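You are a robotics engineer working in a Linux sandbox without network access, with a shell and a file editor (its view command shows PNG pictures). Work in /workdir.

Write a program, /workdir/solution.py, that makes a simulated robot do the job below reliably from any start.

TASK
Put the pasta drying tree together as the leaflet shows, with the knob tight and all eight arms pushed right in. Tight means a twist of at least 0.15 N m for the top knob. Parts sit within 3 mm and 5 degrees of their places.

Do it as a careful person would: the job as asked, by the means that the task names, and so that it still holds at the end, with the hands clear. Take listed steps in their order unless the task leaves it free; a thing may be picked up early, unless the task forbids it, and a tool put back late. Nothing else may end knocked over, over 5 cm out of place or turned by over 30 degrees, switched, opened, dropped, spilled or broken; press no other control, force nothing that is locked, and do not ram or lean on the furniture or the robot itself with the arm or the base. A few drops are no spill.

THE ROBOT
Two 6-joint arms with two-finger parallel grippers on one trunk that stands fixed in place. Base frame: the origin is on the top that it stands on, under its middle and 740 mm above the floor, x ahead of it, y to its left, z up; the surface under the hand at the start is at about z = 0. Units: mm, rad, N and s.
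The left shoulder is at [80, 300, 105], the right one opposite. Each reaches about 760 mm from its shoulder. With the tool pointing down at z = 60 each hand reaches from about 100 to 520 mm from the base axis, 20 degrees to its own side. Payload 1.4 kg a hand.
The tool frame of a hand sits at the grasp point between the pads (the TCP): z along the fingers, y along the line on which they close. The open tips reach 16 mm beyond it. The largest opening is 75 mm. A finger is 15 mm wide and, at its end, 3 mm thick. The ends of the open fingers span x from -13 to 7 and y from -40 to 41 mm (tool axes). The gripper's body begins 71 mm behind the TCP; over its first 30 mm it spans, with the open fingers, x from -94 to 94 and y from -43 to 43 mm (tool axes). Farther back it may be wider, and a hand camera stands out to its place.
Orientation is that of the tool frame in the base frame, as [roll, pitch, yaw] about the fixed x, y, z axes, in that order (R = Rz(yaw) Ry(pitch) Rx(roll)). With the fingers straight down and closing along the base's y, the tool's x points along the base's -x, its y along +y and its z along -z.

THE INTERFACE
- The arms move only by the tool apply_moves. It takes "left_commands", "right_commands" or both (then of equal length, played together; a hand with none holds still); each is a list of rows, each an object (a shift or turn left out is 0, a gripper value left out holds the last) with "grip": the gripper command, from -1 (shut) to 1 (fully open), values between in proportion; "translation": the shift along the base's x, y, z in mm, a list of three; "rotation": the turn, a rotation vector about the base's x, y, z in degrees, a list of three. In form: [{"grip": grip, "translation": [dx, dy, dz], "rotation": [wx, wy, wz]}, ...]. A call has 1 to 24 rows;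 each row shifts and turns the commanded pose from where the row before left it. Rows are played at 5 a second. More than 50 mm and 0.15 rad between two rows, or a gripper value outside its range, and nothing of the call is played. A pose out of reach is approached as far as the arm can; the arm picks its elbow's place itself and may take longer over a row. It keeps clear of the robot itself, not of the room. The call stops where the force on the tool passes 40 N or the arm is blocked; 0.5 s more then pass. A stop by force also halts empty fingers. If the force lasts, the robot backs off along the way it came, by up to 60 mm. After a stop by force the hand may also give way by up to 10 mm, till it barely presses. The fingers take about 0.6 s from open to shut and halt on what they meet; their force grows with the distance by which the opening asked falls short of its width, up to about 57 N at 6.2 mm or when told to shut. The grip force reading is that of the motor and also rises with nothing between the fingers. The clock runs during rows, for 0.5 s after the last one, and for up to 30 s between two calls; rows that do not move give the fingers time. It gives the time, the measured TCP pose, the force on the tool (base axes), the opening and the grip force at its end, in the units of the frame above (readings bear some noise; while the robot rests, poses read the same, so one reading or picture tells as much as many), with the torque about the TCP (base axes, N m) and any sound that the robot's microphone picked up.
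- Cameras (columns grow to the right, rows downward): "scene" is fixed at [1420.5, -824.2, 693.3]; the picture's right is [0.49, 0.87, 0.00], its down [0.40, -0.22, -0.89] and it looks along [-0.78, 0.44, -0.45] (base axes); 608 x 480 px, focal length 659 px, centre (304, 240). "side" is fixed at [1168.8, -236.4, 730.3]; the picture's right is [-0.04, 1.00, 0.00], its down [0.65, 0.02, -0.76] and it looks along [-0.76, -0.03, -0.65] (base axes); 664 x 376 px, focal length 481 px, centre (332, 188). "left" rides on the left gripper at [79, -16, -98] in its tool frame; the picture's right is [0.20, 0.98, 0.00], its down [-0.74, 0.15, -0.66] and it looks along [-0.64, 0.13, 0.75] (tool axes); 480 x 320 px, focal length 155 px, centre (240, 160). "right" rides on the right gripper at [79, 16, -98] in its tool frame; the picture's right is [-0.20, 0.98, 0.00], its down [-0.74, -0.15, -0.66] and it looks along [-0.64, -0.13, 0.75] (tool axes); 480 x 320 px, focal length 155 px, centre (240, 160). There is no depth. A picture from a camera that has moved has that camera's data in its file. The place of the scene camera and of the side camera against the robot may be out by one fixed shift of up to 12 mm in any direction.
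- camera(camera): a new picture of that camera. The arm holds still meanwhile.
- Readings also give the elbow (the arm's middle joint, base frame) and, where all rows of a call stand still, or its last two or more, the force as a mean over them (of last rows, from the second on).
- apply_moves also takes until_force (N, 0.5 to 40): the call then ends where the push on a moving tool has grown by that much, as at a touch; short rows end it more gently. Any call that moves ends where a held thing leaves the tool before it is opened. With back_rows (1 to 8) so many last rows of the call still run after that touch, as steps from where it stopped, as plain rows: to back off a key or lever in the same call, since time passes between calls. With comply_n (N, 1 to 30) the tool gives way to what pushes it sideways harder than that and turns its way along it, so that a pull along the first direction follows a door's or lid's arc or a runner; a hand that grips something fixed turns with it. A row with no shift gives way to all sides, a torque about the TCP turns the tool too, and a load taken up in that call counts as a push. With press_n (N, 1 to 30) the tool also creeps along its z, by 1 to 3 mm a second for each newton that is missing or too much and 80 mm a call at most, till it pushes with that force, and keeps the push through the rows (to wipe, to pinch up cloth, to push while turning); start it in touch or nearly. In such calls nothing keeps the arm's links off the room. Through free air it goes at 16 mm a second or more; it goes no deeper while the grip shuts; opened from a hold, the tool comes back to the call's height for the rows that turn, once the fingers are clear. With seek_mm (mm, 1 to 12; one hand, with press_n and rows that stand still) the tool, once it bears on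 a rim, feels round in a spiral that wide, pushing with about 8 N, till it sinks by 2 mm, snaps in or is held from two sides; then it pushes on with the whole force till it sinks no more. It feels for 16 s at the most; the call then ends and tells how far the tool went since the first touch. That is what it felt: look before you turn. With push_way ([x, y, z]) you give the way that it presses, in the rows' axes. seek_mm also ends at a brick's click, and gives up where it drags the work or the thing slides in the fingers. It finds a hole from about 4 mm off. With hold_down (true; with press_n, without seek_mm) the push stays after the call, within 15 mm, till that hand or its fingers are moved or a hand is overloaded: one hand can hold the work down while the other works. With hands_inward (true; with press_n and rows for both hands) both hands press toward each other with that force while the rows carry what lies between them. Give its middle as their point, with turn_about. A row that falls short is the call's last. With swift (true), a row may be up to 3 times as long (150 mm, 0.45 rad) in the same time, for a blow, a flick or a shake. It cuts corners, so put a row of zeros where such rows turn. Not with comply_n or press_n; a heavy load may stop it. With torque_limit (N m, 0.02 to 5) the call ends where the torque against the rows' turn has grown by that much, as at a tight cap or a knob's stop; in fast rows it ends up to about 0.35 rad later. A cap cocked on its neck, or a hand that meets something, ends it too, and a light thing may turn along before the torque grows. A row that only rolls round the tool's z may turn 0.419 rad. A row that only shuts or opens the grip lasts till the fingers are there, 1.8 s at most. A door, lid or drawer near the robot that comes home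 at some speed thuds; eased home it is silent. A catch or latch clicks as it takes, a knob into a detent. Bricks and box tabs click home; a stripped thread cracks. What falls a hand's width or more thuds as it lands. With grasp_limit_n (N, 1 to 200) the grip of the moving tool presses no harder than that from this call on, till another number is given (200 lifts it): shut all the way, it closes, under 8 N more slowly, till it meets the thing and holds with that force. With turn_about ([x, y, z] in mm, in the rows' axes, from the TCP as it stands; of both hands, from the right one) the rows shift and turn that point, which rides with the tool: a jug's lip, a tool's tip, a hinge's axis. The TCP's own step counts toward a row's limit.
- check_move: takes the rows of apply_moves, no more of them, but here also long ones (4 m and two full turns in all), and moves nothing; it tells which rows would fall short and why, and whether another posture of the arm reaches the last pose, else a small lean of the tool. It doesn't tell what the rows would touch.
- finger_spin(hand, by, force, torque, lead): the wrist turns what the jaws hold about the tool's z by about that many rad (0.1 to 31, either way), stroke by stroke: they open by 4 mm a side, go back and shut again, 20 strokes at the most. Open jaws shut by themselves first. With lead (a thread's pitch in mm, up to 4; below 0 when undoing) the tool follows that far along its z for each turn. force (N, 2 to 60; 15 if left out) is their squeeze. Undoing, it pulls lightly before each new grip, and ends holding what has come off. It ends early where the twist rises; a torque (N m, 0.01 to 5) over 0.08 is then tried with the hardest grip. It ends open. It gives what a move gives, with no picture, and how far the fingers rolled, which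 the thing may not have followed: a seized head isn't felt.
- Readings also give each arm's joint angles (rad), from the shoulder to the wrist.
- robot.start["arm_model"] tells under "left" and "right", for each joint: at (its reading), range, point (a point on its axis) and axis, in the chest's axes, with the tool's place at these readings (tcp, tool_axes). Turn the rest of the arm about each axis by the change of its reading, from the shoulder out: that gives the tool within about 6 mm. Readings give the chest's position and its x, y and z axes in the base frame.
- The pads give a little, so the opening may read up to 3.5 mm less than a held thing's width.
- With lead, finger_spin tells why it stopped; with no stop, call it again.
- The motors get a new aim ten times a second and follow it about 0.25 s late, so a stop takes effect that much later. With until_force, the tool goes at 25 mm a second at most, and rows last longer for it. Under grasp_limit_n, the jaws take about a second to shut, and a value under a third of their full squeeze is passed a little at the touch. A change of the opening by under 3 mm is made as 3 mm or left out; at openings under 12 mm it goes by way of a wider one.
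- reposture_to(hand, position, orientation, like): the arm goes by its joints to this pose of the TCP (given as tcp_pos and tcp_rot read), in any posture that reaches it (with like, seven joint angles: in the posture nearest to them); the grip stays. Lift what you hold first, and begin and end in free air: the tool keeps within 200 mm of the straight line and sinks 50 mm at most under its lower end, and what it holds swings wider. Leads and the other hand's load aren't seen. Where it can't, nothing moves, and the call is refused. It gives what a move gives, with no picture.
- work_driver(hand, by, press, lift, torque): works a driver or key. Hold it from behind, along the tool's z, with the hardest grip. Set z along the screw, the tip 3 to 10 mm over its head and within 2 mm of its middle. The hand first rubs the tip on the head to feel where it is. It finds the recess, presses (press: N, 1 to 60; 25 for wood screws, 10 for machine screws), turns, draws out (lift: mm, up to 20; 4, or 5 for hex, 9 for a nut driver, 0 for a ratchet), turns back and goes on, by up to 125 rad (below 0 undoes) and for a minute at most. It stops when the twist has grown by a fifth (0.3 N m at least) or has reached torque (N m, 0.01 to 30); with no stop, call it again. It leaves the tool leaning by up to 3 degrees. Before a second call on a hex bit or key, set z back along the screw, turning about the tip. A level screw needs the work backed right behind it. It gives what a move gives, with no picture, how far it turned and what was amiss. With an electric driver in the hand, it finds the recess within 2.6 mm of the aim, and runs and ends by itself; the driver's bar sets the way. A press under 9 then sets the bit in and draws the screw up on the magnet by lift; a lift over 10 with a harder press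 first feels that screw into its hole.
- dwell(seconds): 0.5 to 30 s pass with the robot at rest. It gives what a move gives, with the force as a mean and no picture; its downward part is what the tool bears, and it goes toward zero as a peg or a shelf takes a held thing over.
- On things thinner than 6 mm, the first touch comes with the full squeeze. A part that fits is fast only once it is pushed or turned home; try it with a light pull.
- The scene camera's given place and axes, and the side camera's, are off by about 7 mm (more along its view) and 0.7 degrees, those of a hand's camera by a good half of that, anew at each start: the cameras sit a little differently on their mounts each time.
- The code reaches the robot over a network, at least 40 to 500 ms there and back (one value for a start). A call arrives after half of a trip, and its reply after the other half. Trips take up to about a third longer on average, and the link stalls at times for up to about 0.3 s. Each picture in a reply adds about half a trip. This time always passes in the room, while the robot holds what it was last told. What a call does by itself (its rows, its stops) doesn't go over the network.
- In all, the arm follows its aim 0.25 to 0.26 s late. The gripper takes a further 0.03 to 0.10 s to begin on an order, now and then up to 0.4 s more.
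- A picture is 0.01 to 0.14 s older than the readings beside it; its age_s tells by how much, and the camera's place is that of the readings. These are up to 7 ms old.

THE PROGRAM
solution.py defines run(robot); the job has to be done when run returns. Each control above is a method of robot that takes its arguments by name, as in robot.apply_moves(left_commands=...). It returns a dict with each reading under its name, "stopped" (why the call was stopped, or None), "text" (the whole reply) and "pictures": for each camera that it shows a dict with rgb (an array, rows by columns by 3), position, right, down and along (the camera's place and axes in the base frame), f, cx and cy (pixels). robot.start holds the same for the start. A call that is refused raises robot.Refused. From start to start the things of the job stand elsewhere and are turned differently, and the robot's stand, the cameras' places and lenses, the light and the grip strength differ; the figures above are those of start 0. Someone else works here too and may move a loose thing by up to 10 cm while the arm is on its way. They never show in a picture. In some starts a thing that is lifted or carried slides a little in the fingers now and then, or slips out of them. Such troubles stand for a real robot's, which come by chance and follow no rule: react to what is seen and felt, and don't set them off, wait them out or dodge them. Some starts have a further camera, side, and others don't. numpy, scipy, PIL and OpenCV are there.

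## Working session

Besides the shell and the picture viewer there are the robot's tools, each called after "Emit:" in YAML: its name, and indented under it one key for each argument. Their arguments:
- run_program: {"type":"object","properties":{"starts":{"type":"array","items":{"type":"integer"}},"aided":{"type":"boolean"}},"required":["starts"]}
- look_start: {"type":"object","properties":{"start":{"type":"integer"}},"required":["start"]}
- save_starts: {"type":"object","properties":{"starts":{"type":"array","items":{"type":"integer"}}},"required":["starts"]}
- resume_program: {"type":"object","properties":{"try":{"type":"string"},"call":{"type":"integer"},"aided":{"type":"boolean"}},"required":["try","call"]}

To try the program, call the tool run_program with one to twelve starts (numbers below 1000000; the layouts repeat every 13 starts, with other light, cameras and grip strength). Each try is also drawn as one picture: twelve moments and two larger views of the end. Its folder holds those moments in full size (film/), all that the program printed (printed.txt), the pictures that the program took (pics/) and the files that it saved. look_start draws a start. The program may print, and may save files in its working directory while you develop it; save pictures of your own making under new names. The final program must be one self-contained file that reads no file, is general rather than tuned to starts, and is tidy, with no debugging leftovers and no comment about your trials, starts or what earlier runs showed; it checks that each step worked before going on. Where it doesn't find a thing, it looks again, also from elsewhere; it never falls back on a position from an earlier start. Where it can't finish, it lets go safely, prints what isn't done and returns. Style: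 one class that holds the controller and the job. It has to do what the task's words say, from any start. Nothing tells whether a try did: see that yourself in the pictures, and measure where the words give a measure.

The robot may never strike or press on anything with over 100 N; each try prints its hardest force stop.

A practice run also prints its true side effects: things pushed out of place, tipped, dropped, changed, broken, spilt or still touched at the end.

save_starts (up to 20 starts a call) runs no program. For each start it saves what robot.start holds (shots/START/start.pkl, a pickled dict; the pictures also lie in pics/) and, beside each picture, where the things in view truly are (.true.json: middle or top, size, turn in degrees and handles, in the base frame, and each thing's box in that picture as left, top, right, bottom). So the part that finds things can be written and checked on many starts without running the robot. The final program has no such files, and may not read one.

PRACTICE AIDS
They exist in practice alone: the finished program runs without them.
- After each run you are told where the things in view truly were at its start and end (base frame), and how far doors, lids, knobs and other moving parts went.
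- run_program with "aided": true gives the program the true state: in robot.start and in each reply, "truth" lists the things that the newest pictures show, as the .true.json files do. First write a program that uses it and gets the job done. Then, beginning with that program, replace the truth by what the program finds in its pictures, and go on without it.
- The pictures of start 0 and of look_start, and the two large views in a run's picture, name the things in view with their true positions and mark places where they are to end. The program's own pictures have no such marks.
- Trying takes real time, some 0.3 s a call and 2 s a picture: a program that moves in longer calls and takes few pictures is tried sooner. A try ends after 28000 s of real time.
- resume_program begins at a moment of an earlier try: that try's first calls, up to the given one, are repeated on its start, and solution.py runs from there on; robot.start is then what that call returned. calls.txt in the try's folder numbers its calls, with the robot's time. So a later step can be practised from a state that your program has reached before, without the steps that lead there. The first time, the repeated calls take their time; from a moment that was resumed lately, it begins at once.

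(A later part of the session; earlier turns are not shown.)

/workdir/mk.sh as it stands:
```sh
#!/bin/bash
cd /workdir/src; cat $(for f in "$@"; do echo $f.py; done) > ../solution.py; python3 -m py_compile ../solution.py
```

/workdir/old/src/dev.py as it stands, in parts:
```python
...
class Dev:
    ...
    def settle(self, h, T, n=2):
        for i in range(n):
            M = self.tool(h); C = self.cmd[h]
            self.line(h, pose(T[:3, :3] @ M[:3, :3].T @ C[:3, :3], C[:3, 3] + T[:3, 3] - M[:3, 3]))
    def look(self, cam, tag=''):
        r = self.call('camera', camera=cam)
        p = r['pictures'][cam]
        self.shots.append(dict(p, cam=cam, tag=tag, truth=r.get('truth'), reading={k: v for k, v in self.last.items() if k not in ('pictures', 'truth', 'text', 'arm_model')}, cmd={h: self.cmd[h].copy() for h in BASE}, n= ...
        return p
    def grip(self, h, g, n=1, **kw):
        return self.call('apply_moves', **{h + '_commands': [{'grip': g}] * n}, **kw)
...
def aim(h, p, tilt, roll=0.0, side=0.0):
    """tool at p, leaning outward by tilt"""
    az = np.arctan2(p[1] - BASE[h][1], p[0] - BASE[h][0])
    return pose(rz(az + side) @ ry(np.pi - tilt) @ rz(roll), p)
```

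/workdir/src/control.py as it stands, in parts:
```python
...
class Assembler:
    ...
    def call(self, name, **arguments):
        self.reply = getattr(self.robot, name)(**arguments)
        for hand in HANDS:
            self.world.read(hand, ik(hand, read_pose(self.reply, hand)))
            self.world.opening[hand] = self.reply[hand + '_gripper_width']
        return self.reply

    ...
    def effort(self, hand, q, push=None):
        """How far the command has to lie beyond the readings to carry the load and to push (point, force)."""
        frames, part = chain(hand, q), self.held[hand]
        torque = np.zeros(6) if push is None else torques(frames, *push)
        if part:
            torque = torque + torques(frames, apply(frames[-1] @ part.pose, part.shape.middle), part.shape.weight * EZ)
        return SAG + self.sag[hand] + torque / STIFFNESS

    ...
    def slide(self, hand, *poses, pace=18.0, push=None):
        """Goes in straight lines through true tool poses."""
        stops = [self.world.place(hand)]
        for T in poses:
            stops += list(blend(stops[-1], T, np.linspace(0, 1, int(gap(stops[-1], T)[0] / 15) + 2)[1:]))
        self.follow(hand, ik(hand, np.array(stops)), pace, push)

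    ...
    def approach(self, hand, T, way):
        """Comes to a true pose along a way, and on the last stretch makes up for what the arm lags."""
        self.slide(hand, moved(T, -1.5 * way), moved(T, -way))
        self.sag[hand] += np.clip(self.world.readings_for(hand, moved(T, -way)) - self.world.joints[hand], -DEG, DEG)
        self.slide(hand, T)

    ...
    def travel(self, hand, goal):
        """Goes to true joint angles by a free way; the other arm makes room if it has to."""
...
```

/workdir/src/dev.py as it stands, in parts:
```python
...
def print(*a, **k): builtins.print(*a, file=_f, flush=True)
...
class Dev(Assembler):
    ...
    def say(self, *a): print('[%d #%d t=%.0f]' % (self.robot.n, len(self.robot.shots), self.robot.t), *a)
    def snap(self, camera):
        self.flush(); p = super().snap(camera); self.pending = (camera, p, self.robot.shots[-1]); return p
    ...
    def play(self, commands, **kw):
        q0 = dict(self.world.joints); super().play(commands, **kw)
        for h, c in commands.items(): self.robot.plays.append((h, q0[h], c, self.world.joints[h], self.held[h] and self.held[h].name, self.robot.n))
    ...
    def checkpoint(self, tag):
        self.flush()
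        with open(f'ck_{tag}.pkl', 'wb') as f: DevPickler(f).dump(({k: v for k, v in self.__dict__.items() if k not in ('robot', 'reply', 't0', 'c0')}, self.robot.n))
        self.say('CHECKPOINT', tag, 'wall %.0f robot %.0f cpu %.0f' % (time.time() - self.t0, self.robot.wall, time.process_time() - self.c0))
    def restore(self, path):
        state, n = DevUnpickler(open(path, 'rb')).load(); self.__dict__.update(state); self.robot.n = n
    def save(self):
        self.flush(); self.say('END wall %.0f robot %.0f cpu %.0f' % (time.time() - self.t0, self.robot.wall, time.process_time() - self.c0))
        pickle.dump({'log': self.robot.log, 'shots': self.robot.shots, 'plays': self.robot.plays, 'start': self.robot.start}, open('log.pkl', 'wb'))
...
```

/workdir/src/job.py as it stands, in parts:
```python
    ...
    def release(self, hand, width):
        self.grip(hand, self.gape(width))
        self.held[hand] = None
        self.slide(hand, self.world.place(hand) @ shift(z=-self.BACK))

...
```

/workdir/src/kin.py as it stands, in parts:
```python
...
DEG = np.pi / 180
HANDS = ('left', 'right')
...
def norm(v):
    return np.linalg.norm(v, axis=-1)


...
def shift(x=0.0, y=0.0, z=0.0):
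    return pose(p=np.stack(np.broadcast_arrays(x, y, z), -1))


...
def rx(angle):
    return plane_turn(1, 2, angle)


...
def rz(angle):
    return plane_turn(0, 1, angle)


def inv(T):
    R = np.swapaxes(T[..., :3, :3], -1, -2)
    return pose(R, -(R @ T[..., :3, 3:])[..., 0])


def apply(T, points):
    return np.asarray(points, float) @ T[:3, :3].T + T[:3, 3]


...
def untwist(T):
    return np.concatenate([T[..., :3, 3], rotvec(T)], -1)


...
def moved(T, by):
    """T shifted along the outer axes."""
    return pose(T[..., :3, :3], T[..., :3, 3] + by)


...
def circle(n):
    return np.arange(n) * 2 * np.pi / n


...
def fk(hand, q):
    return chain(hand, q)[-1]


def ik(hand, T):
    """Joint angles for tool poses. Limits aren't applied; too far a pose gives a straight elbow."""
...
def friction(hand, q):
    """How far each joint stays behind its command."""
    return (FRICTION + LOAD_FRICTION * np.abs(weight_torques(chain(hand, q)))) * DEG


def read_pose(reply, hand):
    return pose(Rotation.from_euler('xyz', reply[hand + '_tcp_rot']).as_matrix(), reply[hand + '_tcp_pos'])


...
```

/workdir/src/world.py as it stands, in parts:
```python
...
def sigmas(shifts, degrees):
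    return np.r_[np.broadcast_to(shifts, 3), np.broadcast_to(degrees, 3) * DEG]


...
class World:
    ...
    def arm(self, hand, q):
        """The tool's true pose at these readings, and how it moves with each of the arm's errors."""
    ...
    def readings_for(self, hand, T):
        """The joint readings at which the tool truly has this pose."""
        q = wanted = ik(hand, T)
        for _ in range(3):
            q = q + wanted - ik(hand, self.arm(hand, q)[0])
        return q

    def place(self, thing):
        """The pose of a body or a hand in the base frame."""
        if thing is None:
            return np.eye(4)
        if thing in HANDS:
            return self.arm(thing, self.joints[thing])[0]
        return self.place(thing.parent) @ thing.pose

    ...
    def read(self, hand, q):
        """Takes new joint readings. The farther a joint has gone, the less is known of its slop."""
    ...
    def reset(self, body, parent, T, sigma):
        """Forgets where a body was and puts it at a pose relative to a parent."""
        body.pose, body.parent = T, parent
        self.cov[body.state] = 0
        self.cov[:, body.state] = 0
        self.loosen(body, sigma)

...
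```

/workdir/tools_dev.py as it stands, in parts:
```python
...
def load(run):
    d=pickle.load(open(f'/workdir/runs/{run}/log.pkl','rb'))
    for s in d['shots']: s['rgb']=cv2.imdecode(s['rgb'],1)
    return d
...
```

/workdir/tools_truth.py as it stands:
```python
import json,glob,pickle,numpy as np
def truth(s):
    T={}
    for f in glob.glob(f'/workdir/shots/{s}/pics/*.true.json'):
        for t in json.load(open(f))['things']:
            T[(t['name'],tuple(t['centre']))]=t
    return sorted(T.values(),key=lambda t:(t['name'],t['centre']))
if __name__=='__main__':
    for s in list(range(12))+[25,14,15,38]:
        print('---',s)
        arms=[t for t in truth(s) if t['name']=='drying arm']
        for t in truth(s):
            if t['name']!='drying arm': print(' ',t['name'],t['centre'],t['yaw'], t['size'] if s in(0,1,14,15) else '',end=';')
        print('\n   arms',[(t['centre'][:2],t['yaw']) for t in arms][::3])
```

View /workdir/start0/pics/000_side.png

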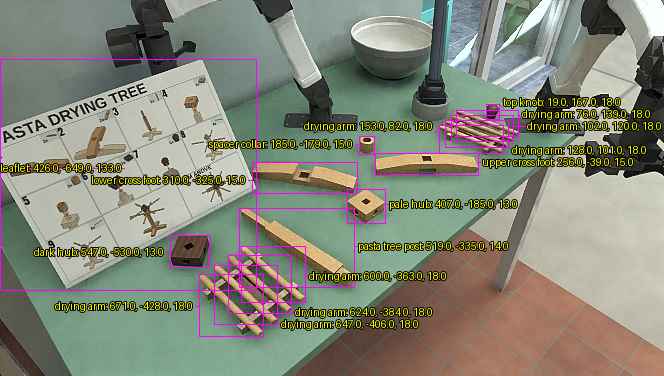

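```bash
cd /workdir && W=260 ./lg 019_start4 | tail -40; echo; W=260 ./lg 020_start4 | tail -30; ls runs/019_start4 runs/020_start4; cat runs/019_start4/printed.txt | tail -20; ./py tools_truth.py | head -60
```

```text
[429 #0 t=0] FETCH dowel direct 2.3 right detour inf None
[429 #0 t=0] PICK right [ 0. 3.06 22.43 39.04 39.04 -83.73] [-65.99 26.34 98.76 45.21 -39.01 -74.81]
[433 #1 t=1030] hover dowel True [ 2.93 5.2 55.48 -0.2 0.27 0.01] [0.24 0.35 0.41 0.12 0.17 0.16]
[435 #1 t=1035] at grasp [ 0.48 0.24 0.39 -0.06 -0.07 -0.16]
[438 #2 t=1038] lifted 11.1 True [-2.06 0.06 0.74 0.17 -0.02 0.21] [0.25 0.38 0.4 0.24 0.22 0.5 ]
[439 #2 t=1045] [ 10.13 -32.77 115.66 58.43 -31.47 -74.54]
[446 #3 t=1063] holder [-3.74 0.99 -3.53 -0.32 -0.23 0.41] [-47.15 17.57 54.99 57.46 39.37 28.68]
[448 #4 t=1065] look left False True [ 4.16 2.98 18.97 0.76 0.14 -0.71]
[449 #5 t=1065] look right True True [ 5.65 3.98 20.54 1.27 0.06 -0.97]
[449 #5 t=1065] true depth -20.3 ([298.0, -228.0, 217.0], 175.0, 90) ([304.0, -94.0, 223.0], -4.0, 0)
[454 #6 t=1084] look right True True [ 2.72 1.01 6.57 0.14 -0.09 -0.34]
[454 #6 t=1084] true depth -5.2 ([297.0, -214.0, 220.0], 176.0, 90) ([304.0, -95.0, 223.0], -4.0, 0)
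[457 #6 t=1101] [ 1.47 0.62 1.31 0.05 -0.05 0.1 ]
[458 #6 t=1106] [ 0.25 0.42 -0.5 0.34 -0.19 0.01]
[459 #7 t=1106] look right True True [ 1.54 0.75 0.94 0.43 -0.32 -0.15]
[459 #7 t=1106] true depth 0.8 ([297.0, -208.0, 222.0], 176.0, 90) ([304.0, -95.0, 223.0], -4.0, 0)
[459 #7 t=1106] CHECKPOINT dowel_in wall 122 robot 120 cpu 3
[460 #7 t=1112] F 2 [-2.33 -1.46 -2.3 -0.59 0.68 0.14] [-0.9, 0.2, -0.8] [-0.8, 1.1, 0.3] [-0.3 -0.49 4.79]
[461 #8 t=1112] look right True True [-0.98 -1.1 -1.34 -0.87 0.73 -0.03]
[461 #8 t=1112] true depth 2.8 ([297.0, -206.0, 223.0], 176.0, 90) ([304.0, -95.0, 223.0], -4.0, 0)
[462 #8 t=1116] F 4 [-2.14 -2.45 -5.21 -1.33 1.32 -0.36] [0.6, 0.1, -2.6] [-2.7, 1.9, 0.6] [-1.72 -4.32 4.72]
[463 #9 t=1116] look right True True [-1.01 -1.44 -4.52 -1.33 0.97 -0.55]
[463 #9 t=1116] true depth 8.8 ([297.0, -203.0, 222.0], 177.0, 91) ([303.0, -98.0, 223.0], -5.0, 1)
[464 #9 t=1122] F 6 [ -2.71 -2.68 -11.82 -1.8 1.35 -0.59] [0.3, -0.8, -1.6] [-0.6, 1.2, 1.0] [-3.32 -5.25 4.63]
[465 #10 t=1122] look right True True [ -1.3 -1.25 -10.78 -1.94 0.91 -0.97]
[465 #10 t=1122] true depth 14.8 ([296.0, -197.0, 222.0], 177.0, 91) ([302.0, -98.0, 223.0], -5.0, 1)
[467 #10 t=1127] F 9 [ -2.93 -1.14 -16.35 -1.63 1.32 -1.04] [-1.1, -5.7, -0.8] [-3.9, 7.8, -0.1] [-2.4 -3.64 4.1 ]
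[468 #11 t=1127] look right True True [ -1.2 -1.18 -13.03 -1.57 0.4 -0.7 ]
[468 #11 t=1127] true depth 16.8 ([296.0, -193.0, 223.0], 176.0, 90) ([302.0, -96.0, 223.0], -5.0, 1)
[471 #11 t=1132] F 12 [ -2.86 -1.7 -14.77 -1.43 0.8 -0.79] [-0.5, -9.9, 0.4] [-1.6, 9.2, 1.2] [-3.5 -4.25 3.88]
[472 #12 t=1132] look right True True [ -1.01 -0.89 -12.75 -1.44 0.3 -0.9 ]
[472 #12 t=1132] true depth 16.8 ([296.0, -193.0, 223.0], 176.0, 90) ([302.0, -96.0, 223.0], -4.0, 1)
[475 #12 t=1138] F 16 [ -2.65 -2.78 -16.18 -1.62 0.88 -1.31] [0.6, -13.0, -0.5] [1.6, 8.7, 9.1] [-5. -4.99 3.7 ]
[476 #13 t=1138] look right True True [ -0.91 -0.71 -11.37 -1.08 0.19 -1.33]
[476 #13 t=1138] true depth 16.7 ([294.0, -192.0, 222.0], 176.0, 90) ([301.0, -95.0, 223.0], -4.0, 3)
[479 #13 t=1144] F 20 [ -2.73 -0.83 -12.36 -1.36 0.78 -1.44] [-1.5, -13.3, -3.0] [0.7, 11.7, 8.4] [-5.18 -6.51 2.96]
[480 #14 t=1144] look right True True [-1.24 -1.04 -9.22 -0.89 0.22 -1.34]
[480 #14 t=1144] true depth 16.8 ([295.0, -192.0, 221.0], 176.0, 91) ([301.0, -95.0, 223.0], -4.0, 3)
[480 #14 t=1144] END wall 204 robot 200 cpu 4

[461 #0 t=1111] [-41. 3.28 124.23 -37.73 53.04 0.02] [-32.36 -3.51 131.06 -37.83 61.67 -0.05]
[470 #2 t=1135] holder [ 1.86 -0.64 0.36 0.04 0.2 -0.28] true depth -0.2 ([297.0, -208.0, 222.0], 176.0, 90) ([303.0, -94.0, 223.0], -4.0, 0)
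[472 #3 t=1140] 5 0 [1.5, -2.5, -0.6] [0.2, 1.6, -0.8] [-0.48 -0.54 -1.83] [-1.15 -3.74 0.96] true depth -0.2 ([296.0, -208.0, 223.0], 176.0, 89) ([303.0, -94.0, 223.0], -4.0, 0)
[474 #4 t=1144] 10 0 [0.2, -3.4, 0.2] [-0.4, 1.4, 0.0] [ 0.8 0.05 -1.98] [-1.51 -8.23 -0.54] true depth -0.3 ([296.0, -208.0, 221.0], 176.0, 89) ([304.0, -94.0, 223.0], -4.0, 0)
[476 #5 t=1149] 15 0 [-0.9, -2.3, 0.3] [0.3, -0.4, 0.2] [ 0.78 0.14 -1.86] [ -1.87 -12.45 -0.96] true depth -0.4 ([295.0, -207.0, 221.0], 176.0, 88) ([304.0, -93.0, 223.0], -4.0, 0)
[478 #6 t=1154] 17 2 [0.2, -6.7, 1.4] [-0.6, 4.0, -0.5] [ 1.05 1.34 -1.63] [ -1.8 -11.96 -0.8 ] true depth 0.6 ([296.0, -205.0, 221.0], 175.0, 88) ([305.0, -92.0, 223.0], -4.0, 0)
[480 #7 t=1159] 17 -2 [-1.1, -3.6, 0.2] [-0.3, 1.3, 0.8] [ 1.85 1.73 -1.59] [ -1.71 -12.76 -1.09] true depth 0.6 ([296.0, -205.0, 221.0], 175.0, 88) ([305.0, -92.0, 223.0], -4.0, 0)
[482 #8 t=1164] 17 -4 [1.1, 0.2, 0.5] [0.4, -1.1, 0.7] [ 2.94 2.93 -1.75] [ 1.08 -15.34 -4.54] true depth -0.3 ([298.0, -206.0, 218.0], 176.0, 87) ([305.0, -92.0, 223.0], -4.0, 0)
[484 #9 t=1169] 17 4 [-1.7, -4.8, -2.4] [1.7, 5.1, -0.3] [ 1.21 1.21 -1.37] [ 0.09 -12.03 -3.76] true depth -0.3 ([298.0, -206.0, 218.0], 176.0, 87) ([305.0, -92.0, 223.0], -4.0, 0)
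[487 #10 t=1174] 17 10 [-0.6, -9.6, 0.9] [0.1, 12.6, -1.3] [ 0.49 0.6 -1.17] [ 0.29 -11.02 -3.27] true depth -0.3 ([298.0, -206.0, 218.0], 176.0, 87) ([305.0, -92.0, 223.0], -4.0, 1)
[490 #11 t=1179] 17 16 [-1.0, -17.2, 1.1] [0.5, 16.9, 0.1] [-0.22 0.3 -1.17] [-0.1 -9.93 -2.69] true depth -0.4 ([297.0, -206.0, 218.0], 175.0, 87) ([305.0, -92.0, 223.0], -4.0, 0)
[494 #12 t=1185] 17 22 [-0.7, -23.3, 1.4] [2.7, 22.2, 0.6] [-0.63 -0.11 -0.96] [-0.4 -8.63 -2.31] true depth -0.5 ([297.0, -206.0, 218.0], 175.0, 87) ([306.0, -92.0, 223.0], -4.0, 0)
[498 #13 t=1190] 17 28 [-1.6, -26.3, 0.5] [1.5, 25.8, 0.3] [-1.35 -1.42 -0.76] [-0.59 -5.92 -0.65] true depth 0.7 ([297.0, -206.0, 220.0], 176.0, 86) ([305.0, -93.0, 223.0], -4.0, 0)
[502 #14 t=1196] 17 34 [-3.1, -28.3, 0.2] [-0.1, 28.4, -0.9] [-2.68 -5.35 -0.69] [-3.21 14.48 8.92] true depth 1.1 ([290.0, -207.0, 237.0], -179.0, 77) ([305.0, -96.0, 223.0], -3.0, 1)
[506 #15 t=1201] 17 15 [-1.9, -11.8, 1.8] [0.8, 12.1, 0.1] [-1.16 -4.24 -0.95] [-2.73 11.18 8.45] true depth 1.0 ([290.0, -207.0, 238.0], -179.0, 77) ([305.0, -96.0, 223.0], -3.0, 1)
[510 #16 t=1207] 17 0 [1.6, -0.9, 1.4] [-0.7, -0.8, 0.1] [ 1.38 -1.52 -1.6 ] [1.73 1.15 2.97] true depth -5.0 ([293.0, -214.0, 234.0], -179.0, 75) ([304.0, -96.0, 223.0], -3.0, 1)
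[512 #17 t=1212] 17 -2 [-1.1, 0.7, -1.4] [-1.0, -1.6, 0.3] [ 1.88 0.29 -1.58] [ 1.7 -6.17 -0.57] true depth -12.0 ([291.0, -219.0, 232.0], -179.0, 74) ([304.0, -94.0, 223.0], -4.0, 1)
[514 #18 t=1216] 17 -4 [-1.1, 0.2, -1.1] [-0.7, -1.5, -0.1] [ 2.48 1.8 -1.77] [ 1.27 -12.41 -4.09] true depth -19.9 ([290.0, -226.0, 230.0], -179.0, 72) ([304.0, -93.0, 223.0], -4.0, 0)
[516 #19 t=1221] 17 -8 [-0.7, 1.4, -1.2] [-1.7, -1.8, 0.7] [ 3.87 2.72 -1.74] [ -0.42 -30.67 -10.37] true depth -37.2 ([286.0, -242.0, 226.0], -180.0, 69) ([305.0, -92.0, 223.0], -4.0, 0)
[518 #20 t=1226] 17 -12 [1.0, -0.6, 0.9] [-0.2, -2.4, 0.5] [ 6.67 6.75 -1.37] [ -2.27 -42.06 -15.22] true depth -52.9 ([283.0, -253.0, 224.0], -179.0, 66) ([308.0, -88.0, 223.0], -4.0, 2)
[518 #20 t=1226] END wall 300 robot 299 cpu 1
runs/019_start4:
calls.txt
ck_dowel_in.pkl
film
film.png
log.pkl
log.txt
pics
printed.txt
solution.py

runs/020_start4:
calls.txt
film
film.png
log.pkl
log.txt
pics
printed.txt
solution.py
--- 0
  dark hub [547.0, -530.0, 13.0] -1.0 [58.0, 58.0, 26.0];  leaflet [426.0, -649.0, 133.0] 134.0 [420.0, 193.0, 265.0];  lower cross foot [310.0, -325.0, 15.0] 78.0 [240.0, 40.0, 30.0];  pale hub [407.0, -185.0, 13.0] -136.0 [58.0, 58.0, 26.0];  pasta tree post [519.0, -335.0, 14.0] 142.0 [28.0, 28.0, 300.0];  spacer collar [185.0, -179.0, 15.0] -51.0 [36.0, 34.0, 30.0];  top knob [19.0, 167.0, 18.0] -118.0 [34.0, 34.0, 35.0];  upper cross foot [256.0, -39.0, 15.0] -86.0 [240.0, 40.0, 30.0];
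   arms [([76.0, 139.0], 144.0), ([153.0, 82.0], 144.0), ([647.0, -406.0], 138.0)]
--- 1
  dark hub [563.0, -647.0, 13.0] -68.0 [58.0, 58.0, 26.0];  dowel rest [629.0, -432.0, 8.0] -102.0 [112.0, 128.0, 17.0];  lower cross foot [453.0, -194.0, 15.0] -29.0 [240.0, 40.0, 30.0];  pale hub [341.0, -339.0, 13.0] -82.0 [58.0, 58.0, 26.0];  pasta tree post [546.0, -340.0, 14.0] 134.0 [28.0, 28.0, 300.0];  spacer collar [271.0, -99.0, 15.0] -134.0 [36.0, 34.0, 30.0];  top knob [1.0, 196.0, 18.0] 59.0 [34.0, 34.0, 35.0];  upper cross foot [218.0, 49.0, 15.0] -135.0 [240.0, 40.0, 30.0];
   arms [([74.0, 142.0], 137.0), ([144.0, 76.0], 137.0), ([644.0, -435.0], 168.0)]
--- 2
  dark hub [554.0, -598.0, 13.0] 165.0 ;  dowel rest [653.0, -408.0, 8.0] -122.0 ;  lower cross foot [414.0, -303.0, 15.0] -148.0 ;  pale hub [473.0, -527.0, 13.0] -131.0 ;  pasta tree post [482.0, -373.0, 14.0] 130.0 ;  spacer collar [144.0, -168.0, 15.0] 134.0 ;  top knob [23.0, 139.0, 18.0] -42.0 ;  upper cross foot [302.0, -120.0, 15.0] -38.0 ;
   arms [([130.0, 107.0], 149.0), ([212.0, 57.0], 149.0), ([666.0, -416.0], 148.0)]
--- 3
  dark hub [502.0, -559.0, 13.0] 147.0 ;  dowel rest [667.0, -380.0, 8.0] -130.0 ;  lower cross foot [392.0, -301.0, 15.0] 78.0 ;  pale hub [550.0, -455.0, 13.0] 141.0 ;  pasta tree post [532.0, -355.0, 14.0] 131.0 ;  spacer collar [424.0, -38.0, 15.0] 12.0 ;  top knob [69.0, 130.0, 18.0] 41.0 ;  upper cross foot [130.0, -145.0, 15.0] 129.0 ;
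   arms [([172.0, 94.0], 126.0), ([228.0, 17.0], 126.0), ([679.0, -390.0], 140.0)]
--- 4
  dark hub [138.0, -751.0, 13.0] -150.0 ;  dowel rest [272.0, 104.0, 8.0] -175.0 ;  lower cross foot [258.0, -188.0, 15.0] 29.0 ;  pale hub [210.0, -359.0, 13.0] -81.0 ;  pasta tree post [213.0, -524.0, 14.0] 80.0 ;  spacer collar [104.0, 97.0, 15.0] 165.0 ;  top knob [311.0, 218.0, 18.0] 149.0 ;  upper cross foot [237.0, -33.0, 15.0] -169.0 ;
   arms [([266.0, -639.0], 102.0), ([273.0, -670.0], 102.0), ([280.0, -701.0], 102.0)]
--- 5
  dark hub [527.0, -455.0, 13.0] 129.0 ;  leaflet [283.0, -582.0, 133.0] 136.0 ;  lower cross foot [159.0, -134.0, 15.0] 69.0 ;  pale hub [291.0, -331.0, 13.0] 162.0 ;  pasta tree post [480.0, -370.0, 14.0] 138.0 ;  spacer collar [259.0, -200.0, 15.0] -31.0 ;  top knob [-44.0, 142.0, 18.0] 1.0 ;  upper cross foot [387.0, -218.0, 15.0] 129.0 ;
   arms [([96.0, 131.0], 160.0), ([187.0, 98.0], 160.0), ([682.0, -396.0], 155.0)]
--- 6
  dark hub [476.0, -547.0, 13.0] 38.0 ;  dowel rest [673.0, -372.0, 8.0] -148.0 ;  lower cross foot [330.0, -207.0, 15.0] 65.0 ;  pale hub [426.0, -310.0, 13.0] 37.0 ;  pasta tree post [540.0, -335.0, 14.0] 132.0 ;  spacer collar [38.0, 131.0, 15.0] 86.0 ;  top knob [-146.0, 61.0, 18.0] -102.0 ;  upper cross foot [175.0, -54.0, 15.0] 46.0 ;
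   arms [([117.0, 116.0], 129.0), ([178.0, 42.0], 129.0), ([681.0, -385.0], 122.0)]
--- 7
  dark hub [690.0, -505.0, 13.0] -110.0 ;  dowel rest [603.0, -349.0, 8.0] -124.0 ;  lower cross foot [275.0, -326.0, 15.0] 51.0 ;  pale hub [586.0, -190.0, 13.0] 31.0 ;  pasta tree post [437.0, -324.0, 14.0] 147.0 ;  spacer collar [47.0, -74.0, 15.0] 118.0 ;  top knob [120.0, 169.0, 18.0] -82.0 ;  upper cross foot [322.0, -97.0, 15.0] -121.0 ;
   arms [([188.0, 87.0], 123.0), ([240.0, 6.0], 123.0), ([616.0, -358.0], 146.0)]
--- 8
  dark hub [85.0, -714.0, 13.0] -92.0 ;  dowel rest [291.0, 90.0, 8.0] -177.0 ;  lower cross foot [248.0, -430.0, 15.0] -5.0 ;  pale hub [195.0, -791.0, 13.0] -20.0 ;  pasta tree post [239.0, -550.0, 14.0] 90.0 ;  spacer collar [210.0, -280.0, 15.0] -161.0 ;  top knob [91.0, 145.0, 18.0] -81.0 ;  upper cross foot [268.0, -98.0, 15.0] -128.0 ;
   arms [([289.0, 139.0], 93.0), ([293.0, 43.0], 93.0), ([316.0, -659.0], 84.0)]
--- 9
  dark hub [206.0, -441.0, 13.0] -51.0 ;  dowel rest [300.0, 78.0, 8.0] 161.0 ;  lower cross foot [276.0, -209.0, 15.0] 128.0 ;  pale hub [57.0, -655.0, 13.0] 137.0 ;  pasta tree post [249.0, -535.0, 14.0] 93.0 ;  spacer collar [75.0, 51.0, 15.0] 22.0 ;  top knob [124.0, 190.0, 18.0] 4.0 ;  upper cross foot [223.0, -43.0, 15.0] -177.0 ;
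   arms [([246.0, -613.0], 106.0), ([273.0, -705.0], 106.0), ([306.0, 94.0], 71.0)]
--- 10
  dark hub [588.0, -515.0, 13.0] -64.0 ;  leaflet [358.0, -617.0, 133.0] 130.0 ;  lower cross foot [321.0, -165.0, 15.0] 42.0 ;  pale hub [427.0, -262.0, 13.0] 176.0 ;  pasta tree post [498.0, -334.0, 14.0] 129.0 ;  spacer collar [99.0, -8.0, 15.0] -31.0 ;  top knob [-51.0, 122.0, 18.0] -76.0 ;  upper cross foot [207.0, -52.0, 15.0] -111.0 ;
   arms [([119.0, 168.0], 138.0), ([190.0, 103.0], 138.0), ([709.0, -407.0], 149.0)]
--- 11
  dark hub [602.0, -642.0, 13.0] 57.0 ;  dowel rest [179.0, 104.0, 8.0] -154.0 ;  dowel rest [690.0, -447.0, 8.0] -153.0 ;  lower cross foot [429.0, -132.0, 15.0] 138.0 ;  pale hub [379.0, -335.0, 13.0] -47.0 ;  pasta tree post [520.0, -358.0, 14.0] 127.0 ;  spacer collar [128.0, -167.0, 15.0] 131.0 ;  upper cross foot [245.0, -229.0, 15.0] 36.0 ;
   arms [([158.0, 148.0], 116.0), ([200.0, 62.0], 116.0), ([697.0, -460.0], 117.0)]
--- 25
  dark hub [747.0, -506.0, 13.0] 81.0 ;  leaflet [389.0, -601.0, 133.0] 140.0 ;  lower cross foot [466.0, -240.0, 15.0] 38.0 ;  pale hub [512.0, -472.0, 13.0] 134.0 ;  pasta tree post [532.0, -309.0, 14.0] 129.0 ;  spacer collar [174.0, -214.0, 15.0] 73.0 ;  top knob [-17.0, 236.0, 18.0] 155.0 ;  upper cross foot [320.0, -92.0, 15.0] -134.0 ;
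   arms [([101.0, 117.0], 162.0), ([193.0, 88.0], 162.0), ([666.0, -418.0], 126.0)]
--- 14
  dark hub [563.0, -647.0, 13.0] -68.0 [58.0, 58.0, 26.0];  dowel rest [629.0, -432.0, 8.0] -102.0 [112.0, 128.0, 17.0];  lower cross foot [453.0, -194.0, 15.0] -29.0 [240.0, 40.0, 30.0];  pale hub [341.0, -339.0, 13.0] -82.0 [58.0, 58.0, 26.0];  pasta tree post [546.0, -340.0, 14.0] 134.0 [28.0, 28.0, 300.0];  spacer collar [271.0, -99.0, 15.0] -134.0 [36.0, 34.0, 30.0];  top knob [1.0, 196.0, 18.0] 59.0 [34.0, 34.0, 35.0];  upper cross foot [218.0, 49.0, 15.0] -135.0 [240.0, 40.0, 30.0];
   arms [([74.0, 142.0], 137.0), ([144.0, 76.0], 137.0), ([644.0, -435.0], 168.0)]
--- 15
  dark hub [554.0, -598.0, 13.0] 165.0 [58.0, 58.0, 26.0];  dowel rest [653.0, -408.0, 8.0] -122.0 [112.0, 128.0, 17.0];  lower cross foot [414.0, -303.0, 15.0] -148.0 [240.0, 40.0, 30.0];  pale hub [473.0, -527.0, 13.0] -131.0 [58.0, 58.0, 26.0];  pasta tree post [482.0, -373.0, 14.0] 130.0 [28.0, 28.0, 300.0];  spacer collar [144.0, -168.0, 15.0] 134.0 [36.0, 34.0, 30.0];  top knob [23.0, 139.0, 18.0] -42.0 [34.0, 34.0, 35.0];  upper cross foot [302.0, -120.0, 15.0] -38.0 [240.0, 40.0, 30.0];
   arms [([130.0, 107.0], 149.0), ([212.0, 57.0], 149.0), ([666.0, -416.0], 148.0)]
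--- 38
  dark hub [747.0, -506.0, 13.0] 81.0 ;  leaflet [389.0, -601.0, 133.0] 140.0 ;  lower cross foot [466.0, -240.0, 15.0] 38.0 ;  pale hub [512.0, -472.0, 13.0] 134.0 ;  pasta tree post [532.0, -309.0, 14.0] 129.0 ;  spacer collar [174.0, -214.0, 15.0] 73.0 ;  top knob [-17.0, 236.0, 18.0] 155.0 ;  upper cross foot [320.0, -92.0, 15.0] -134.0 ;
   arms [([101.0, 117.0], 162.0), ([193.0, 88.0], 162.0), ([666.0, -418.0], 126.0)]
```

```bash
cd /workdir && cat >> src/dev.py <<'EOF'
    def resync(self, run, call):
        L = pickle.load(open(f'/workdir/runs/{run}/log.pkl', 'rb'))
        for h, q0, c, q1, held, n in L['plays']:
            if n <= call: self.aim[h] = fk(h, c[-1])
        self.robot.n = call
        for h in HANDS: self.world.read(h, ik(h, read_pose(self.reply, h))); self.world.opening[h] = self.reply[h + '_gripper_width']
EOF
cat > src/x2.py <<'EOF'

def run(robot):
    d = Dev(robot)
    try:
        d.restore('/workdir/runs/019_start4/ck_dowel_in.pkl'); W = d.world; d.resync('019_start4', 467)
        knob, post, hub = d.part['knob'], d.part['post'], d.part['pale hub']
        socket, seat, hand = d.ex['socket'], d.ex['seat'], d.ex['hand']; out = (W.place(hub) @ socket)[:3, 2]; H = 'left'
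        dowel = d.dowels[3]; tip = apply(dowel.pose @ inv(seat) @ socket, (0, 0, -20))
        def true():
            d.snap('left'); t = [t for t in d.true('dowel') if t[0][2] > 100][0]; h = d.true('pale hub')[0]
            return 'true depth %.1f' % (114 - norm(np.array(t[0]) - h[0])), t, h
        d.say(*true())
        def press(F, qh, ph, q):
            T = W.arm(hand, q)[0]
            c = {hand: q + d.effort(hand, q, (apply(T, tip), -F * out)), H: qh + d.effort(H, qh, (ph, F * out))}
            d.play({h: np.vstack([np.linspace(ik(h, d.aim[h]), c[h], 6)[1:], c[h] + np.outer(d.DITHER[10:], friction(h, c[h]))]) for h in HANDS})
            d.say(F, d.reply[hand + '_ft_force'], d.reply[H + '_ft_force'], (W.place(H) - W.arm(H, qh)[0])[:3, 3], (W.place(hand) - T)[:3, 3], *true())
        q = W.joints[hand]
        press(0, W.joints[H], apply(W.place(knob), (0, 0, 22)), q)
        d.release(H, 34)
        d.say(*true())
        d.look(H)
        G = W.place(hub) @ socket @ shift(z=-29) @ rz(circle(2)) @ shift(z=-4); G = G[np.argmin(G[:, 2, 0])]
        d.travel(H, ik(H, G @ shift(z=-58))); d.grip(H, 75); d.look(H)
        G = W.place(hub) @ socket @ shift(z=-29) @ rz(circle(2)) @ shift(z=-4); G = G[np.argmin(G[:, 2, 0])]
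        d.approach(H, G, 24 * G[:3, 2]); d.settle(H, G, rounds=2); d.grip(H, 0, 200)
        d.say('holder', untwist(inv(G) @ W.place(H)) * U, *true())
        qh = W.joints[H]; ph = apply(W.place(hub), (0, 0, 13)); q = W.joints[hand]
        d.grip(hand, 0, 200)
        d.checkpoint('held')
        for F in (0, 4, 0, -2, -3, 0, 4, 10, 16, 22, 28, 34, 15, 0, -2, -4, -6, -8, -11, -14):
            press(F, qh, ph, q)
    except Exception:
        print(traceback.format_exc())
    finally:
        d.save()
EOF
./mk.sh kin shapes picture world room control job knob dev x2; sed -n 455,482p runs/019_start4/calls.txt | cut -c1-150
```

```text
455 1090.2 s apply_moves
456 1095.6 s apply_moves
457 1101.2 s apply_moves
458 1106.5 s apply_moves
459 1106.8 s camera
460 1111.5 s apply_moves
461 1111.8 s camera
462 1116.5 s apply_moves
463 1116.8 s camera
464 1121.5 s apply_moves
465 1121.8 s camera
466 1122.4 s check_move
467 1126.8 s apply_moves
468 1127.1 s camera
469 1127.7 s check_move
470 1127.9 s check_move
471 1132.3 s apply_moves
472 1132.6 s camera
473 1133.2 s check_move
474 1133.5 s check_move
475 1137.9 s apply_moves
476 1138.2 s camera
477 1138.8 s check_move
478 1139.1 s check_move
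479 1143.5 s apply_moves
480 1143.8 s camera
```

Emit:
resume_program:
  try: "019_start4"
  call: 467
  aided: true

```text
start 4: the program ran to its end; ended at 1265 s after 71 calls; force stops 0; side effects: tree hub1 is still touched; tree arm4 is still touched; picture: runs/021_start4/film.png
truly, at the start (base frame, mm): lower cross foot middle [258.0, -188.0, 15.0], turned 29.0 degrees; upper cross foot middle [237.0, -33.0, 15.0], turned -169.0 degrees; pasta tree post middle [213.0, -524.0, 14.0], turned 80.0 degrees; pale hub middle [210.0, -359.0, 13.0], turned -81.0 degrees; drying arm middle [286.0, -733.0, 18.0], turned 102.0 degrees; drying arm middle [280.0, -701.0, 18.0], turned 102.0 degrees; drying arm middle [273.0, -670.0, 18.0], turned 102.0 degrees; drying arm middle [266.0, -639.0, 18.0], turned 102.0 degrees; dark hub middle [138.0, -751.0, 13.0], turned -150.0 degrees; drying arm middle [276.0, 57.0, 18.0], turned 95.0 degrees; drying arm middle [273.0, 89.0, 18.0], turned 95.0 degrees; drying arm middle [270.0, 121.0, 18.0], turned 95.0 degrees; drying arm middle [267.0, 153.0, 18.0], turned 95.0 degrees; spacer collar middle [104.0, 97.0, 15.0], turned 165.0 degrees; top knob middle [311.0, 218.0, 18.0], turned 149.0 degrees; dowel rest middle [272.0, 104.0, 8.0], turned -175.0 degrees
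truly, at the end (base frame, mm): lower cross foot middle [302.0, -94.0, 15.0], turned -5.0 degrees; upper cross foot middle [302.0, -94.0, 15.0], turned -95.0 degrees; pasta tree post middle [305.0, -92.0, 153.0], turned -5.0 degrees; pale hub middle [307.0, -91.0, 223.0], turned -5.0 degrees; drying arm middle [286.0, -733.0, 18.0], turned 102.0 degrees; drying arm middle [280.0, -701.0, 18.0], turned 102.0 degrees; drying arm middle [273.0, -670.0, 18.0], turned 102.0 degrees; drying arm middle [288.0, -246.0, 212.0], turned 175.0 degrees; dark hub middle [309.0, -90.0, 279.0], turned 40.0 degrees; drying arm middle [276.0, 57.0, 18.0], turned 95.0 degrees; drying arm middle [273.0, 89.0, 18.0], turned 95.0 degrees; drying arm middle [270.0, 121.0, 18.0], turned 95.0 degrees; drying arm middle [267.0, 153.0, 18.0], turned 95.0 degrees; spacer collar middle [308.0, -91.0, 251.0], turned 97.0 degrees; top knob middle [309.0, -90.0, 310.0], turned -179.0 degrees; dowel rest middle [272.0, 104.0, 8.0], turned -175.0 degrees
```

```bash
cd /workdir && W=260 ./lg 021_start4 | tail -40
```

```text
[468 #1 t=0] true depth 16.8 ([296.0, -193.0, 223.0], 176.0, 90) ([302.0, -96.0, 223.0], -5.0, 1)
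[472 #2 t=1132] 0 [0.1, -0.8, -1.8] [1.2, -0.1, 0.4] [-0.04 1.45 0.04] [-0.14 -2.35 -0.47] true depth 16.8 ([296.0, -194.0, 223.0], 176.0, 90) ([302.0, -97.0, 223.0], -5.0, 1)
[475 #3 t=1137] true depth 16.8 ([296.0, -194.0, 223.0], 176.0, 90) ([302.0, -97.0, 223.0], -5.0, 1)
[485 #6 t=1162] holder [-2.57 0.24 -0.27 -0.15 -0.09 0.21] true depth 15.8 ([295.0, -194.0, 223.0], 177.0, 90) ([302.0, -96.0, 223.0], -5.0, 1)
[486 #6 t=1164] CHECKPOINT held wall 74 robot 73 cpu 1
[488 #7 t=1168] 0 [0.4, -1.6, -0.1] [-1.1, 1.5, -0.8] [-0.9 0.04 -1.16] [-0.2 0.51 0. ] true depth 15.8 ([296.0, -194.0, 223.0], 177.0, 90) ([302.0, -96.0, 223.0], -5.0, 1)
[490 #8 t=1173] 4 [-0.1, -1.0, -2.2] [-2.2, 5.5, -0.9] [-1.82 -1.17 -0.68] [-0.22 0.68 0.21] true depth 16.8 ([296.0, -194.0, 223.0], 177.0, 90) ([302.0, -97.0, 223.0], -5.0, 1)
[492 #9 t=1178] 0 [1.7, 0.9, 0.1] [-1.1, 1.1, -1.1] [-0.8 -0.76 -1.07] [-0.21 -0.97 -0.18] true depth 15.8 ([295.0, -195.0, 223.0], 177.0, 90) ([302.0, -97.0, 223.0], -5.0, 1)
[494 #10 t=1183] -2 [1.4, 0.4, 1.3] [-0.6, 0.6, 0.4] [ 0.7 0.15 -1.24] [ 0.47 -3.07 -0.06] true depth 14.8 ([296.0, -196.0, 223.0], 176.0, 90) ([302.0, -97.0, 223.0], -5.0, 1)
[496 #11 t=1188] -3 [0.6, -0.3, -0.1] [-1.8, -0.2, 0.0] [ 2.2 0.66 -1.02] [ 0.65 -5.65 -0.14] true depth 11.8 ([296.0, -199.0, 223.0], 176.0, 90) ([303.0, -97.0, 223.0], -4.0, 1)
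[498 #12 t=1192] 0 [0.2, -1.0, -1.1] [0.2, 0.8, -1.3] [-0. -0.86 -1.26] [ 0.17 -3.17 0.14] true depth 12.8 ([296.0, -198.0, 223.0], 176.0, 90) ([303.0, -97.0, 223.0], -4.0, 1)
[500 #13 t=1197] 4 [0.2, -1.7, 0.4] [0.2, 3.5, -1.3] [-2.02 -2.38 -0.99] [-0.81 0.02 0.21] true depth 16.7 ([295.0, -195.0, 223.0], 176.0, 90) ([302.0, -98.0, 223.0], -5.0, 1)
[503 #14 t=1203] 10 [-0.9, -8.8, -1.4] [1.0, 8.9, -0.2] [-2.54 -2.17 -0.91] [-1.89 1.7 0.39] true depth 17.7 ([294.0, -194.0, 223.0], 176.0, 90) ([301.0, -98.0, 223.0], -5.0, 1)
[507 #15 t=1208] 16 [-1.3, -14.3, -0.9] [1.3, 15.8, 0.7] [-2.85 -2.68 -0.82] [-1.49 2.59 0.88] true depth 16.7 ([294.0, -195.0, 223.0], 176.0, 90) ([302.0, -98.0, 223.0], -5.0, 1)
[511 #16 t=1214] 22 [-3.0, -18.0, -0.9] [0.3, 21.0, -0.5] [-3.17 -3.08 -0.62] [-1.58 3.39 1.37] true depth 16.7 ([294.0, -195.0, 223.0], 175.0, 90) ([302.0, -98.0, 223.0], -5.0, 1)
[515 #17 t=1219] 28 [-2.8, -21.3, -1.1] [2.8, 23.3, 0.0] [-3.78 -3.49 -0.23] [-1.68 4.5 1.75] true depth 16.7 ([294.0, -195.0, 222.0], 175.0, 90) ([302.0, -98.0, 223.0], -5.0, 1)
[519 #18 t=1224] 34 [-1.7, -23.5, -0.6] [-1.3, 28.9, -0.6] [-5.9 -6.92 -0.07] [-2.25 8.19 2.01] true depth 17.7 ([293.0, -197.0, 222.0], 175.0, 91) ([300.0, -101.0, 223.0], -5.0, 2)
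[523 #19 t=1230] 15 [-0.3, -8.8, -1.1] [0.3, 10.7, 0.7] [-4.16 -5.6 -0.44] [-1.98 4.69 0.66] true depth 16.8 ([294.0, -198.0, 222.0], 176.0, 91) ([300.0, -101.0, 223.0], -5.0, 2)
[526 #20 t=1235] 0 [2.2, 1.4, 0.7] [-0.3, -0.9, 0.0] [-0.92 -3.48 -1.1 ] [-1.4 0.49 -0.1 ] true depth 14.8 ([294.0, -199.0, 222.0], 176.0, 90) ([300.0, -100.0, 223.0], -5.0, 2)
[528 #21 t=1240] -2 [0.5, 0.8, -0.1] [-0.7, -0.9, -0.8] [-0.42 -3.07 -1.19] [-1.12 -3. -0.37] true depth 12.8 ([294.0, -201.0, 223.0], 176.0, 90) ([301.0, -100.0, 223.0], -5.0, 2)
[530 #22 t=1245] -4 [0.6, 0.7, -0.2] [0.4, -1.9, 0.4] [ 1.1 -2.16 -1.27] [-0.24 -5.71 -0.05] true depth 8.7 ([294.0, -204.0, 223.0], 176.0, 90) ([302.0, -99.0, 223.0], -4.0, 1)
[532 #23 t=1250] -6 [0.1, 1.7, 2.1] [0.7, -3.1, 0.6] [ 2.8 0.16 -1.43] [ 0.54 -9.11 0.27] true depth 3.5 ([294.0, -207.0, 224.0], 176.0, 89) ([304.0, -97.0, 223.0], -4.0, 1)
[534 #24 t=1254] -8 [0.0, 0.4, 0.5] [-0.4, -2.6, 0.0] [ 3.61 1.98 -1.41] [ 0.67 -26.62 -6.84] true depth -16.6 ([293.0, -226.0, 218.0], 175.0, 85) ([304.0, -96.0, 223.0], -5.0, 1)
[536 #25 t=1259] -11 [-0.3, 0.3, 0.6] [1.0, -1.9, -0.8] [ 5.03 4.5 -1.28] [ -1.06 -35.34 -11.65] true depth -28.1 ([291.0, -234.0, 214.0], 176.0, 83) ([306.0, -93.0, 223.0], -5.0, 1)
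[538 #26 t=1264] -14 [-1.2, 1.4, -0.1] [0.6, -2.7, 0.0] [ 7.04 6.92 -1.14] [ -3.02 -47.61 -15.12] true depth -42.5 ([288.0, -246.0, 212.0], 175.0, 81) ([307.0, -91.0, 223.0], -5.0, 2)
[538 #26 t=1264] END wall 369 robot 367 cpu 2
```

```bash
cd /workdir && cat > src/x2.py <<'EOF'

def run(robot):
    d = Dev(robot)
    try:
        d.restore('/workdir/runs/021_start4/ck_held.pkl'); W = d.world; d.resync('021_start4', 502)
        knob, post, hub = d.part['knob'], d.part['post'], d.part['pale hub']
        socket, seat, hand = d.ex['socket'], d.ex['seat'], d.ex['hand']; out = (W.place(hub) @ socket)[:3, 2]; H = 'left'
        dowel = d.dowels[3]
        def true():
            d.snap('left'); t = [t for t in d.true('dowel') if t[0][2] > 100][0]; h = d.true('pale hub')[0]
            return 'true depth %.1f' % (114 - norm(np.array(t[0]) - h[0])), t, h
        d.say(*true())
        d.grip(hand, 30); d.say('opened', *true())
        d.held[hand] = None
        W.reset(dowel, hub, moved(seat, 3 * socket[:3, 2]), sigmas(1.0, 1.0))
        qh = W.joints[H]; ph = apply(W.place(hub), (0, 0, 13))
        d.play({H: np.linspace(ik(H, d.aim[H]), qh + d.effort(H, qh), 4)})
        d.slide(hand, W.place(hand) @ shift(z=-58)); d.say('left it', *true())
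        d.look(hand); d.call('dwell', seconds=5); d.say('waited', *true())
        G = W.place(hub) @ socket @ shift(z=153 + 16) @ rx(np.pi) @ rz(circle(4)); G = G[np.argmax(G[:, 2, 0])]
        d.say(ik(hand, G) / DEG, ik(hand, G @ shift(z=-40)) / DEG)
        d.travel(hand, ik(hand, G @ shift(z=-40))); d.grip(hand, 3); d.look(hand)
        end = apply(W.place(dowel), [(0, 0, 85), (0, 0, -85)]); end = end[np.argmax(end @ out)]
        G = moved(G, end + 16 * out - G[:3, 3]); d.say(end)
        d.settle(hand, G @ shift(z=-4)); d.look(hand); d.slide(hand, G)
        q = W.readings_for(hand, G); T = G
        d.checkpoint('poke')
        for F in (0, 4, 10, 16, 22, 28, 32, 36, 39, 20, 0):
            c = {hand: q + d.effort(hand, q, (end, -F * out)), H: qh + d.effort(H, qh, (ph, F * out))}
            d.play({h: np.vstack([np.linspace(ik(h, d.aim[h]), c[h], 6)[1:], c[h] + np.outer(d.DITHER[14:], friction(h, c[h]))]) for h in HANDS})
            d.say(F, d.reply[hand + '_ft_force'], d.reply[H + '_ft_force'], (W.place(H) - W.arm(H, qh)[0])[:3, 3], (W.place(hand) - T)[:3, 3], *true())
        d.look(hand)
    except Exception:
        print(traceback.format_exc())
    finally:
        d.save()
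EOF
./mk.sh kin shapes picture world room control job knob dev x2; sed -n 500,504p runs/021_start4/calls.txt | cut -c1-150
```

```text
500 1197.7 s camera
501 1198.2 s check_move
502 1202.6 s apply_moves
503 1202.8 s camera
504 1203.3 s check_move
```

Emit:
resume_program:
  try: "021_start4"
  call: 502
  aided: true

```text
start 4: the program ran to its end; ended at 1295 s after 43 calls; force stops 0; side effects: tree hub1 is still touched; picture: runs/022_start4/film.png
truly, at the start (base frame, mm): lower cross foot middle [258.0, -188.0, 15.0], turned 29.0 degrees; upper cross foot middle [237.0, -33.0, 15.0], turned -169.0 degrees; pasta tree post middle [213.0, -524.0, 14.0], turned 80.0 degrees; pale hub middle [210.0, -359.0, 13.0], turned -81.0 degrees; drying arm middle [286.0, -733.0, 18.0], turned 102.0 degrees; drying arm middle [280.0, -701.0, 18.0], turned 102.0 degrees; drying arm middle [273.0, -670.0, 18.0], turned 102.0 degrees; drying arm middle [266.0, -639.0, 18.0], turned 102.0 degrees; dark hub middle [138.0, -751.0, 13.0], turned -150.0 degrees; drying arm middle [276.0, 57.0, 18.0], turned 95.0 degrees; drying arm middle [273.0, 89.0, 18.0], turned 95.0 degrees; drying arm middle [270.0, 121.0, 18.0], turned 95.0 degrees; drying arm middle [267.0, 153.0, 18.0], turned 95.0 degrees; spacer collar middle [104.0, 97.0, 15.0], turned 165.0 degrees; top knob middle [311.0, 218.0, 18.0], turned 149.0 degrees; dowel rest middle [272.0, 104.0, 8.0], turned -175.0 degrees
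truly, at the end (base frame, mm): lower cross foot middle [291.0, -104.0, 15.0], turned -7.0 degrees; upper cross foot middle [291.0, -104.0, 15.0], turned -97.0 degrees; pasta tree post middle [291.0, -108.0, 153.0], turned -7.0 degrees; pale hub middle [292.0, -111.0, 223.0], turned -7.0 degrees; drying arm middle [286.0, -733.0, 18.0], turned 102.0 degrees; drying arm middle [280.0, -701.0, 18.0], turned 102.0 degrees; drying arm middle [273.0, -670.0, 18.0], turned 102.0 degrees; drying arm middle [284.0, -208.0, 217.0], turned 173.0 degrees; dark hub middle [292.0, -113.0, 279.0], turned 38.0 degrees; drying arm middle [276.0, 57.0, 18.0], turned 95.0 degrees; drying arm middle [273.0, 89.0, 18.0], turned 95.0 degrees; drying arm middle [270.0, 121.0, 18.0], turned 95.0 degrees; drying arm middle [267.0, 153.0, 18.0], turned 95.0 degrees; spacer collar middle [291.0, -112.0, 251.0], turned 95.0 degrees; top knob middle [292.0, -113.0, 310.0], turned 179.0 degrees; dowel rest middle [272.0, 104.0, 8.0], turned -175.0 degrees
```

```bash
cd /workdir && W=260 ./lg 022_start4 | tail -40
```

```text
[503 #1 t=0] true depth 17.7 ([294.0, -194.0, 223.0], 176.0, 90) ([301.0, -98.0, 223.0], -5.0, 1)
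[505 #2 t=1204] opened true depth 15.7 ([294.0, -198.0, 218.0], 175.0, 94) ([299.0, -100.0, 223.0], -5.0, 1)
[510 #3 t=1210] left it true depth 16.7 ([294.0, -198.0, 218.0], 175.0, 94) ([299.0, -101.0, 223.0], -5.0, 1)
[513 #5 t=1217] waited true depth 16.7 ([294.0, -198.0, 218.0], 175.0, 94) ([299.0, -101.0, 223.0], -5.0, 1)
[513 #5 t=1217] [-35.8 28.49 114.08 127.6 -58.42 -0.37] [-42.52 32.47 107.43 130.23 -51.71 -0.34]
[517 #6 t=1229] [ 290.08 -275.69 217.38]
[522 #7 t=1250] CHECKPOINT poke wall 128 robot 127 cpu 1
[524 #8 t=1254] 0 [1.1, -0.7, -0.3] [0.7, 1.8, -1.1] [ 0.86 0.41 -1.43] [ 5.98 -4.38 -109.89] true depth 15.7 ([295.0, -199.0, 217.0], 175.0, 94) ([299.0, -101.0, 223.0], -5.0, 1)
[526 #9 t=1258] 4 [0.5, 0.1, -0.7] [-0.6, 3.8, -0.6] [-1.17 -2.52 -1.17] [ 5.76 -2.69 -109.89] true depth 16.7 ([294.0, -201.0, 216.0], 175.0, 95) ([298.0, -104.0, 223.0], -5.0, 2)
[528 #10 t=1262] 10 [1.4, -2.3, -0.7] [-2.7, 5.4, -1.3] [-7.91 -7.77 -0.89] [ 5.49 1.5 -109.72] true depth 16.6 ([286.0, -206.0, 216.0], 174.0, 95) ([291.0, -109.0, 223.0], -6.0, 2)
[530 #11 t=1266] 16 [0.3, -0.1, -0.3] [-1.4, 2.9, -0.9] [-14.68 -13.42 -1.05] [ 4.45 7.01 -109.64] true depth 16.5 ([277.0, -212.0, 216.0], 173.0, 95) ([284.0, -115.0, 223.0], -7.0, 2)
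[532 #12 t=1270] 22 [0.6, -1.2, -1.3] [-1.5, 3.9, -2.1] [-22.86 -19.57 -0.72] [ 3.29 10.46 -108.08] true depth 16.2 ([266.0, -218.0, 216.0], 172.0, 95) ([276.0, -121.0, 224.0], -8.0, 2)
[534 #13 t=1274] 28 [0.1, -2.4, -1.4] [-0.7, 3.1, -0.4] [-30.12 -26.03 -0.6 ] [ 0.47 16.51 -108.59] true depth 17.0 ([257.0, -224.0, 217.0], 170.0, 95) ([269.0, -128.0, 224.0], -9.0, 3)
[536 #14 t=1278] 32 [1.4, -0.6, 0.1] [-3.1, 5.1, -1.7] [-35.55 -30.16 -0.62] [ -0.61 18.87 -108.25] true depth 16.9 ([250.0, -228.0, 217.0], 170.0, 95) ([263.0, -132.0, 224.0], -10.0, 3)
[538 #15 t=1282] 36 [0.7, -0.8, -2.1] [-2.6, 2.5, -3.0] [-40.6 -34.49 -0.35] [ -2.05 21.63 -108.15] true depth 16.6 ([243.0, -232.0, 217.0], 169.0, 95) ([258.0, -136.0, 224.0], -11.0, 3)
[540 #16 t=1286] 39 [1.7, -1.4, -1.3] [-2.7, 3.6, -1.1] [-44.54 -37.11 -0.13] [ -2.79 22.92 -107.98] true depth 16.6 ([239.0, -234.0, 217.0], 168.0, 95) ([254.0, -138.0, 224.0], -11.0, 3)
[542 #17 t=1290] 20 [-1.9, 2.0, -0.1] [0.2, -2.8, -0.9] [-26.92 -25.89 -1.02] [ 0.57 11.58 -108.05] true depth 16.9 ([256.0, -225.0, 216.0], 170.0, 95) ([269.0, -129.0, 223.0], -10.0, 2)
[544 #18 t=1294] 0 [1.0, -0.2, 0.7] [3.4, -5.1, -0.1] [-3.67 -7.72 -1.44] [ 5.62 -3.86 -109.19] true depth 16.4 ([284.0, -208.0, 216.0], 173.0, 95) ([292.0, -111.0, 223.0], -7.0, 2)
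[545 #19 t=1294] END wall 270 robot 268 cpu 2
```

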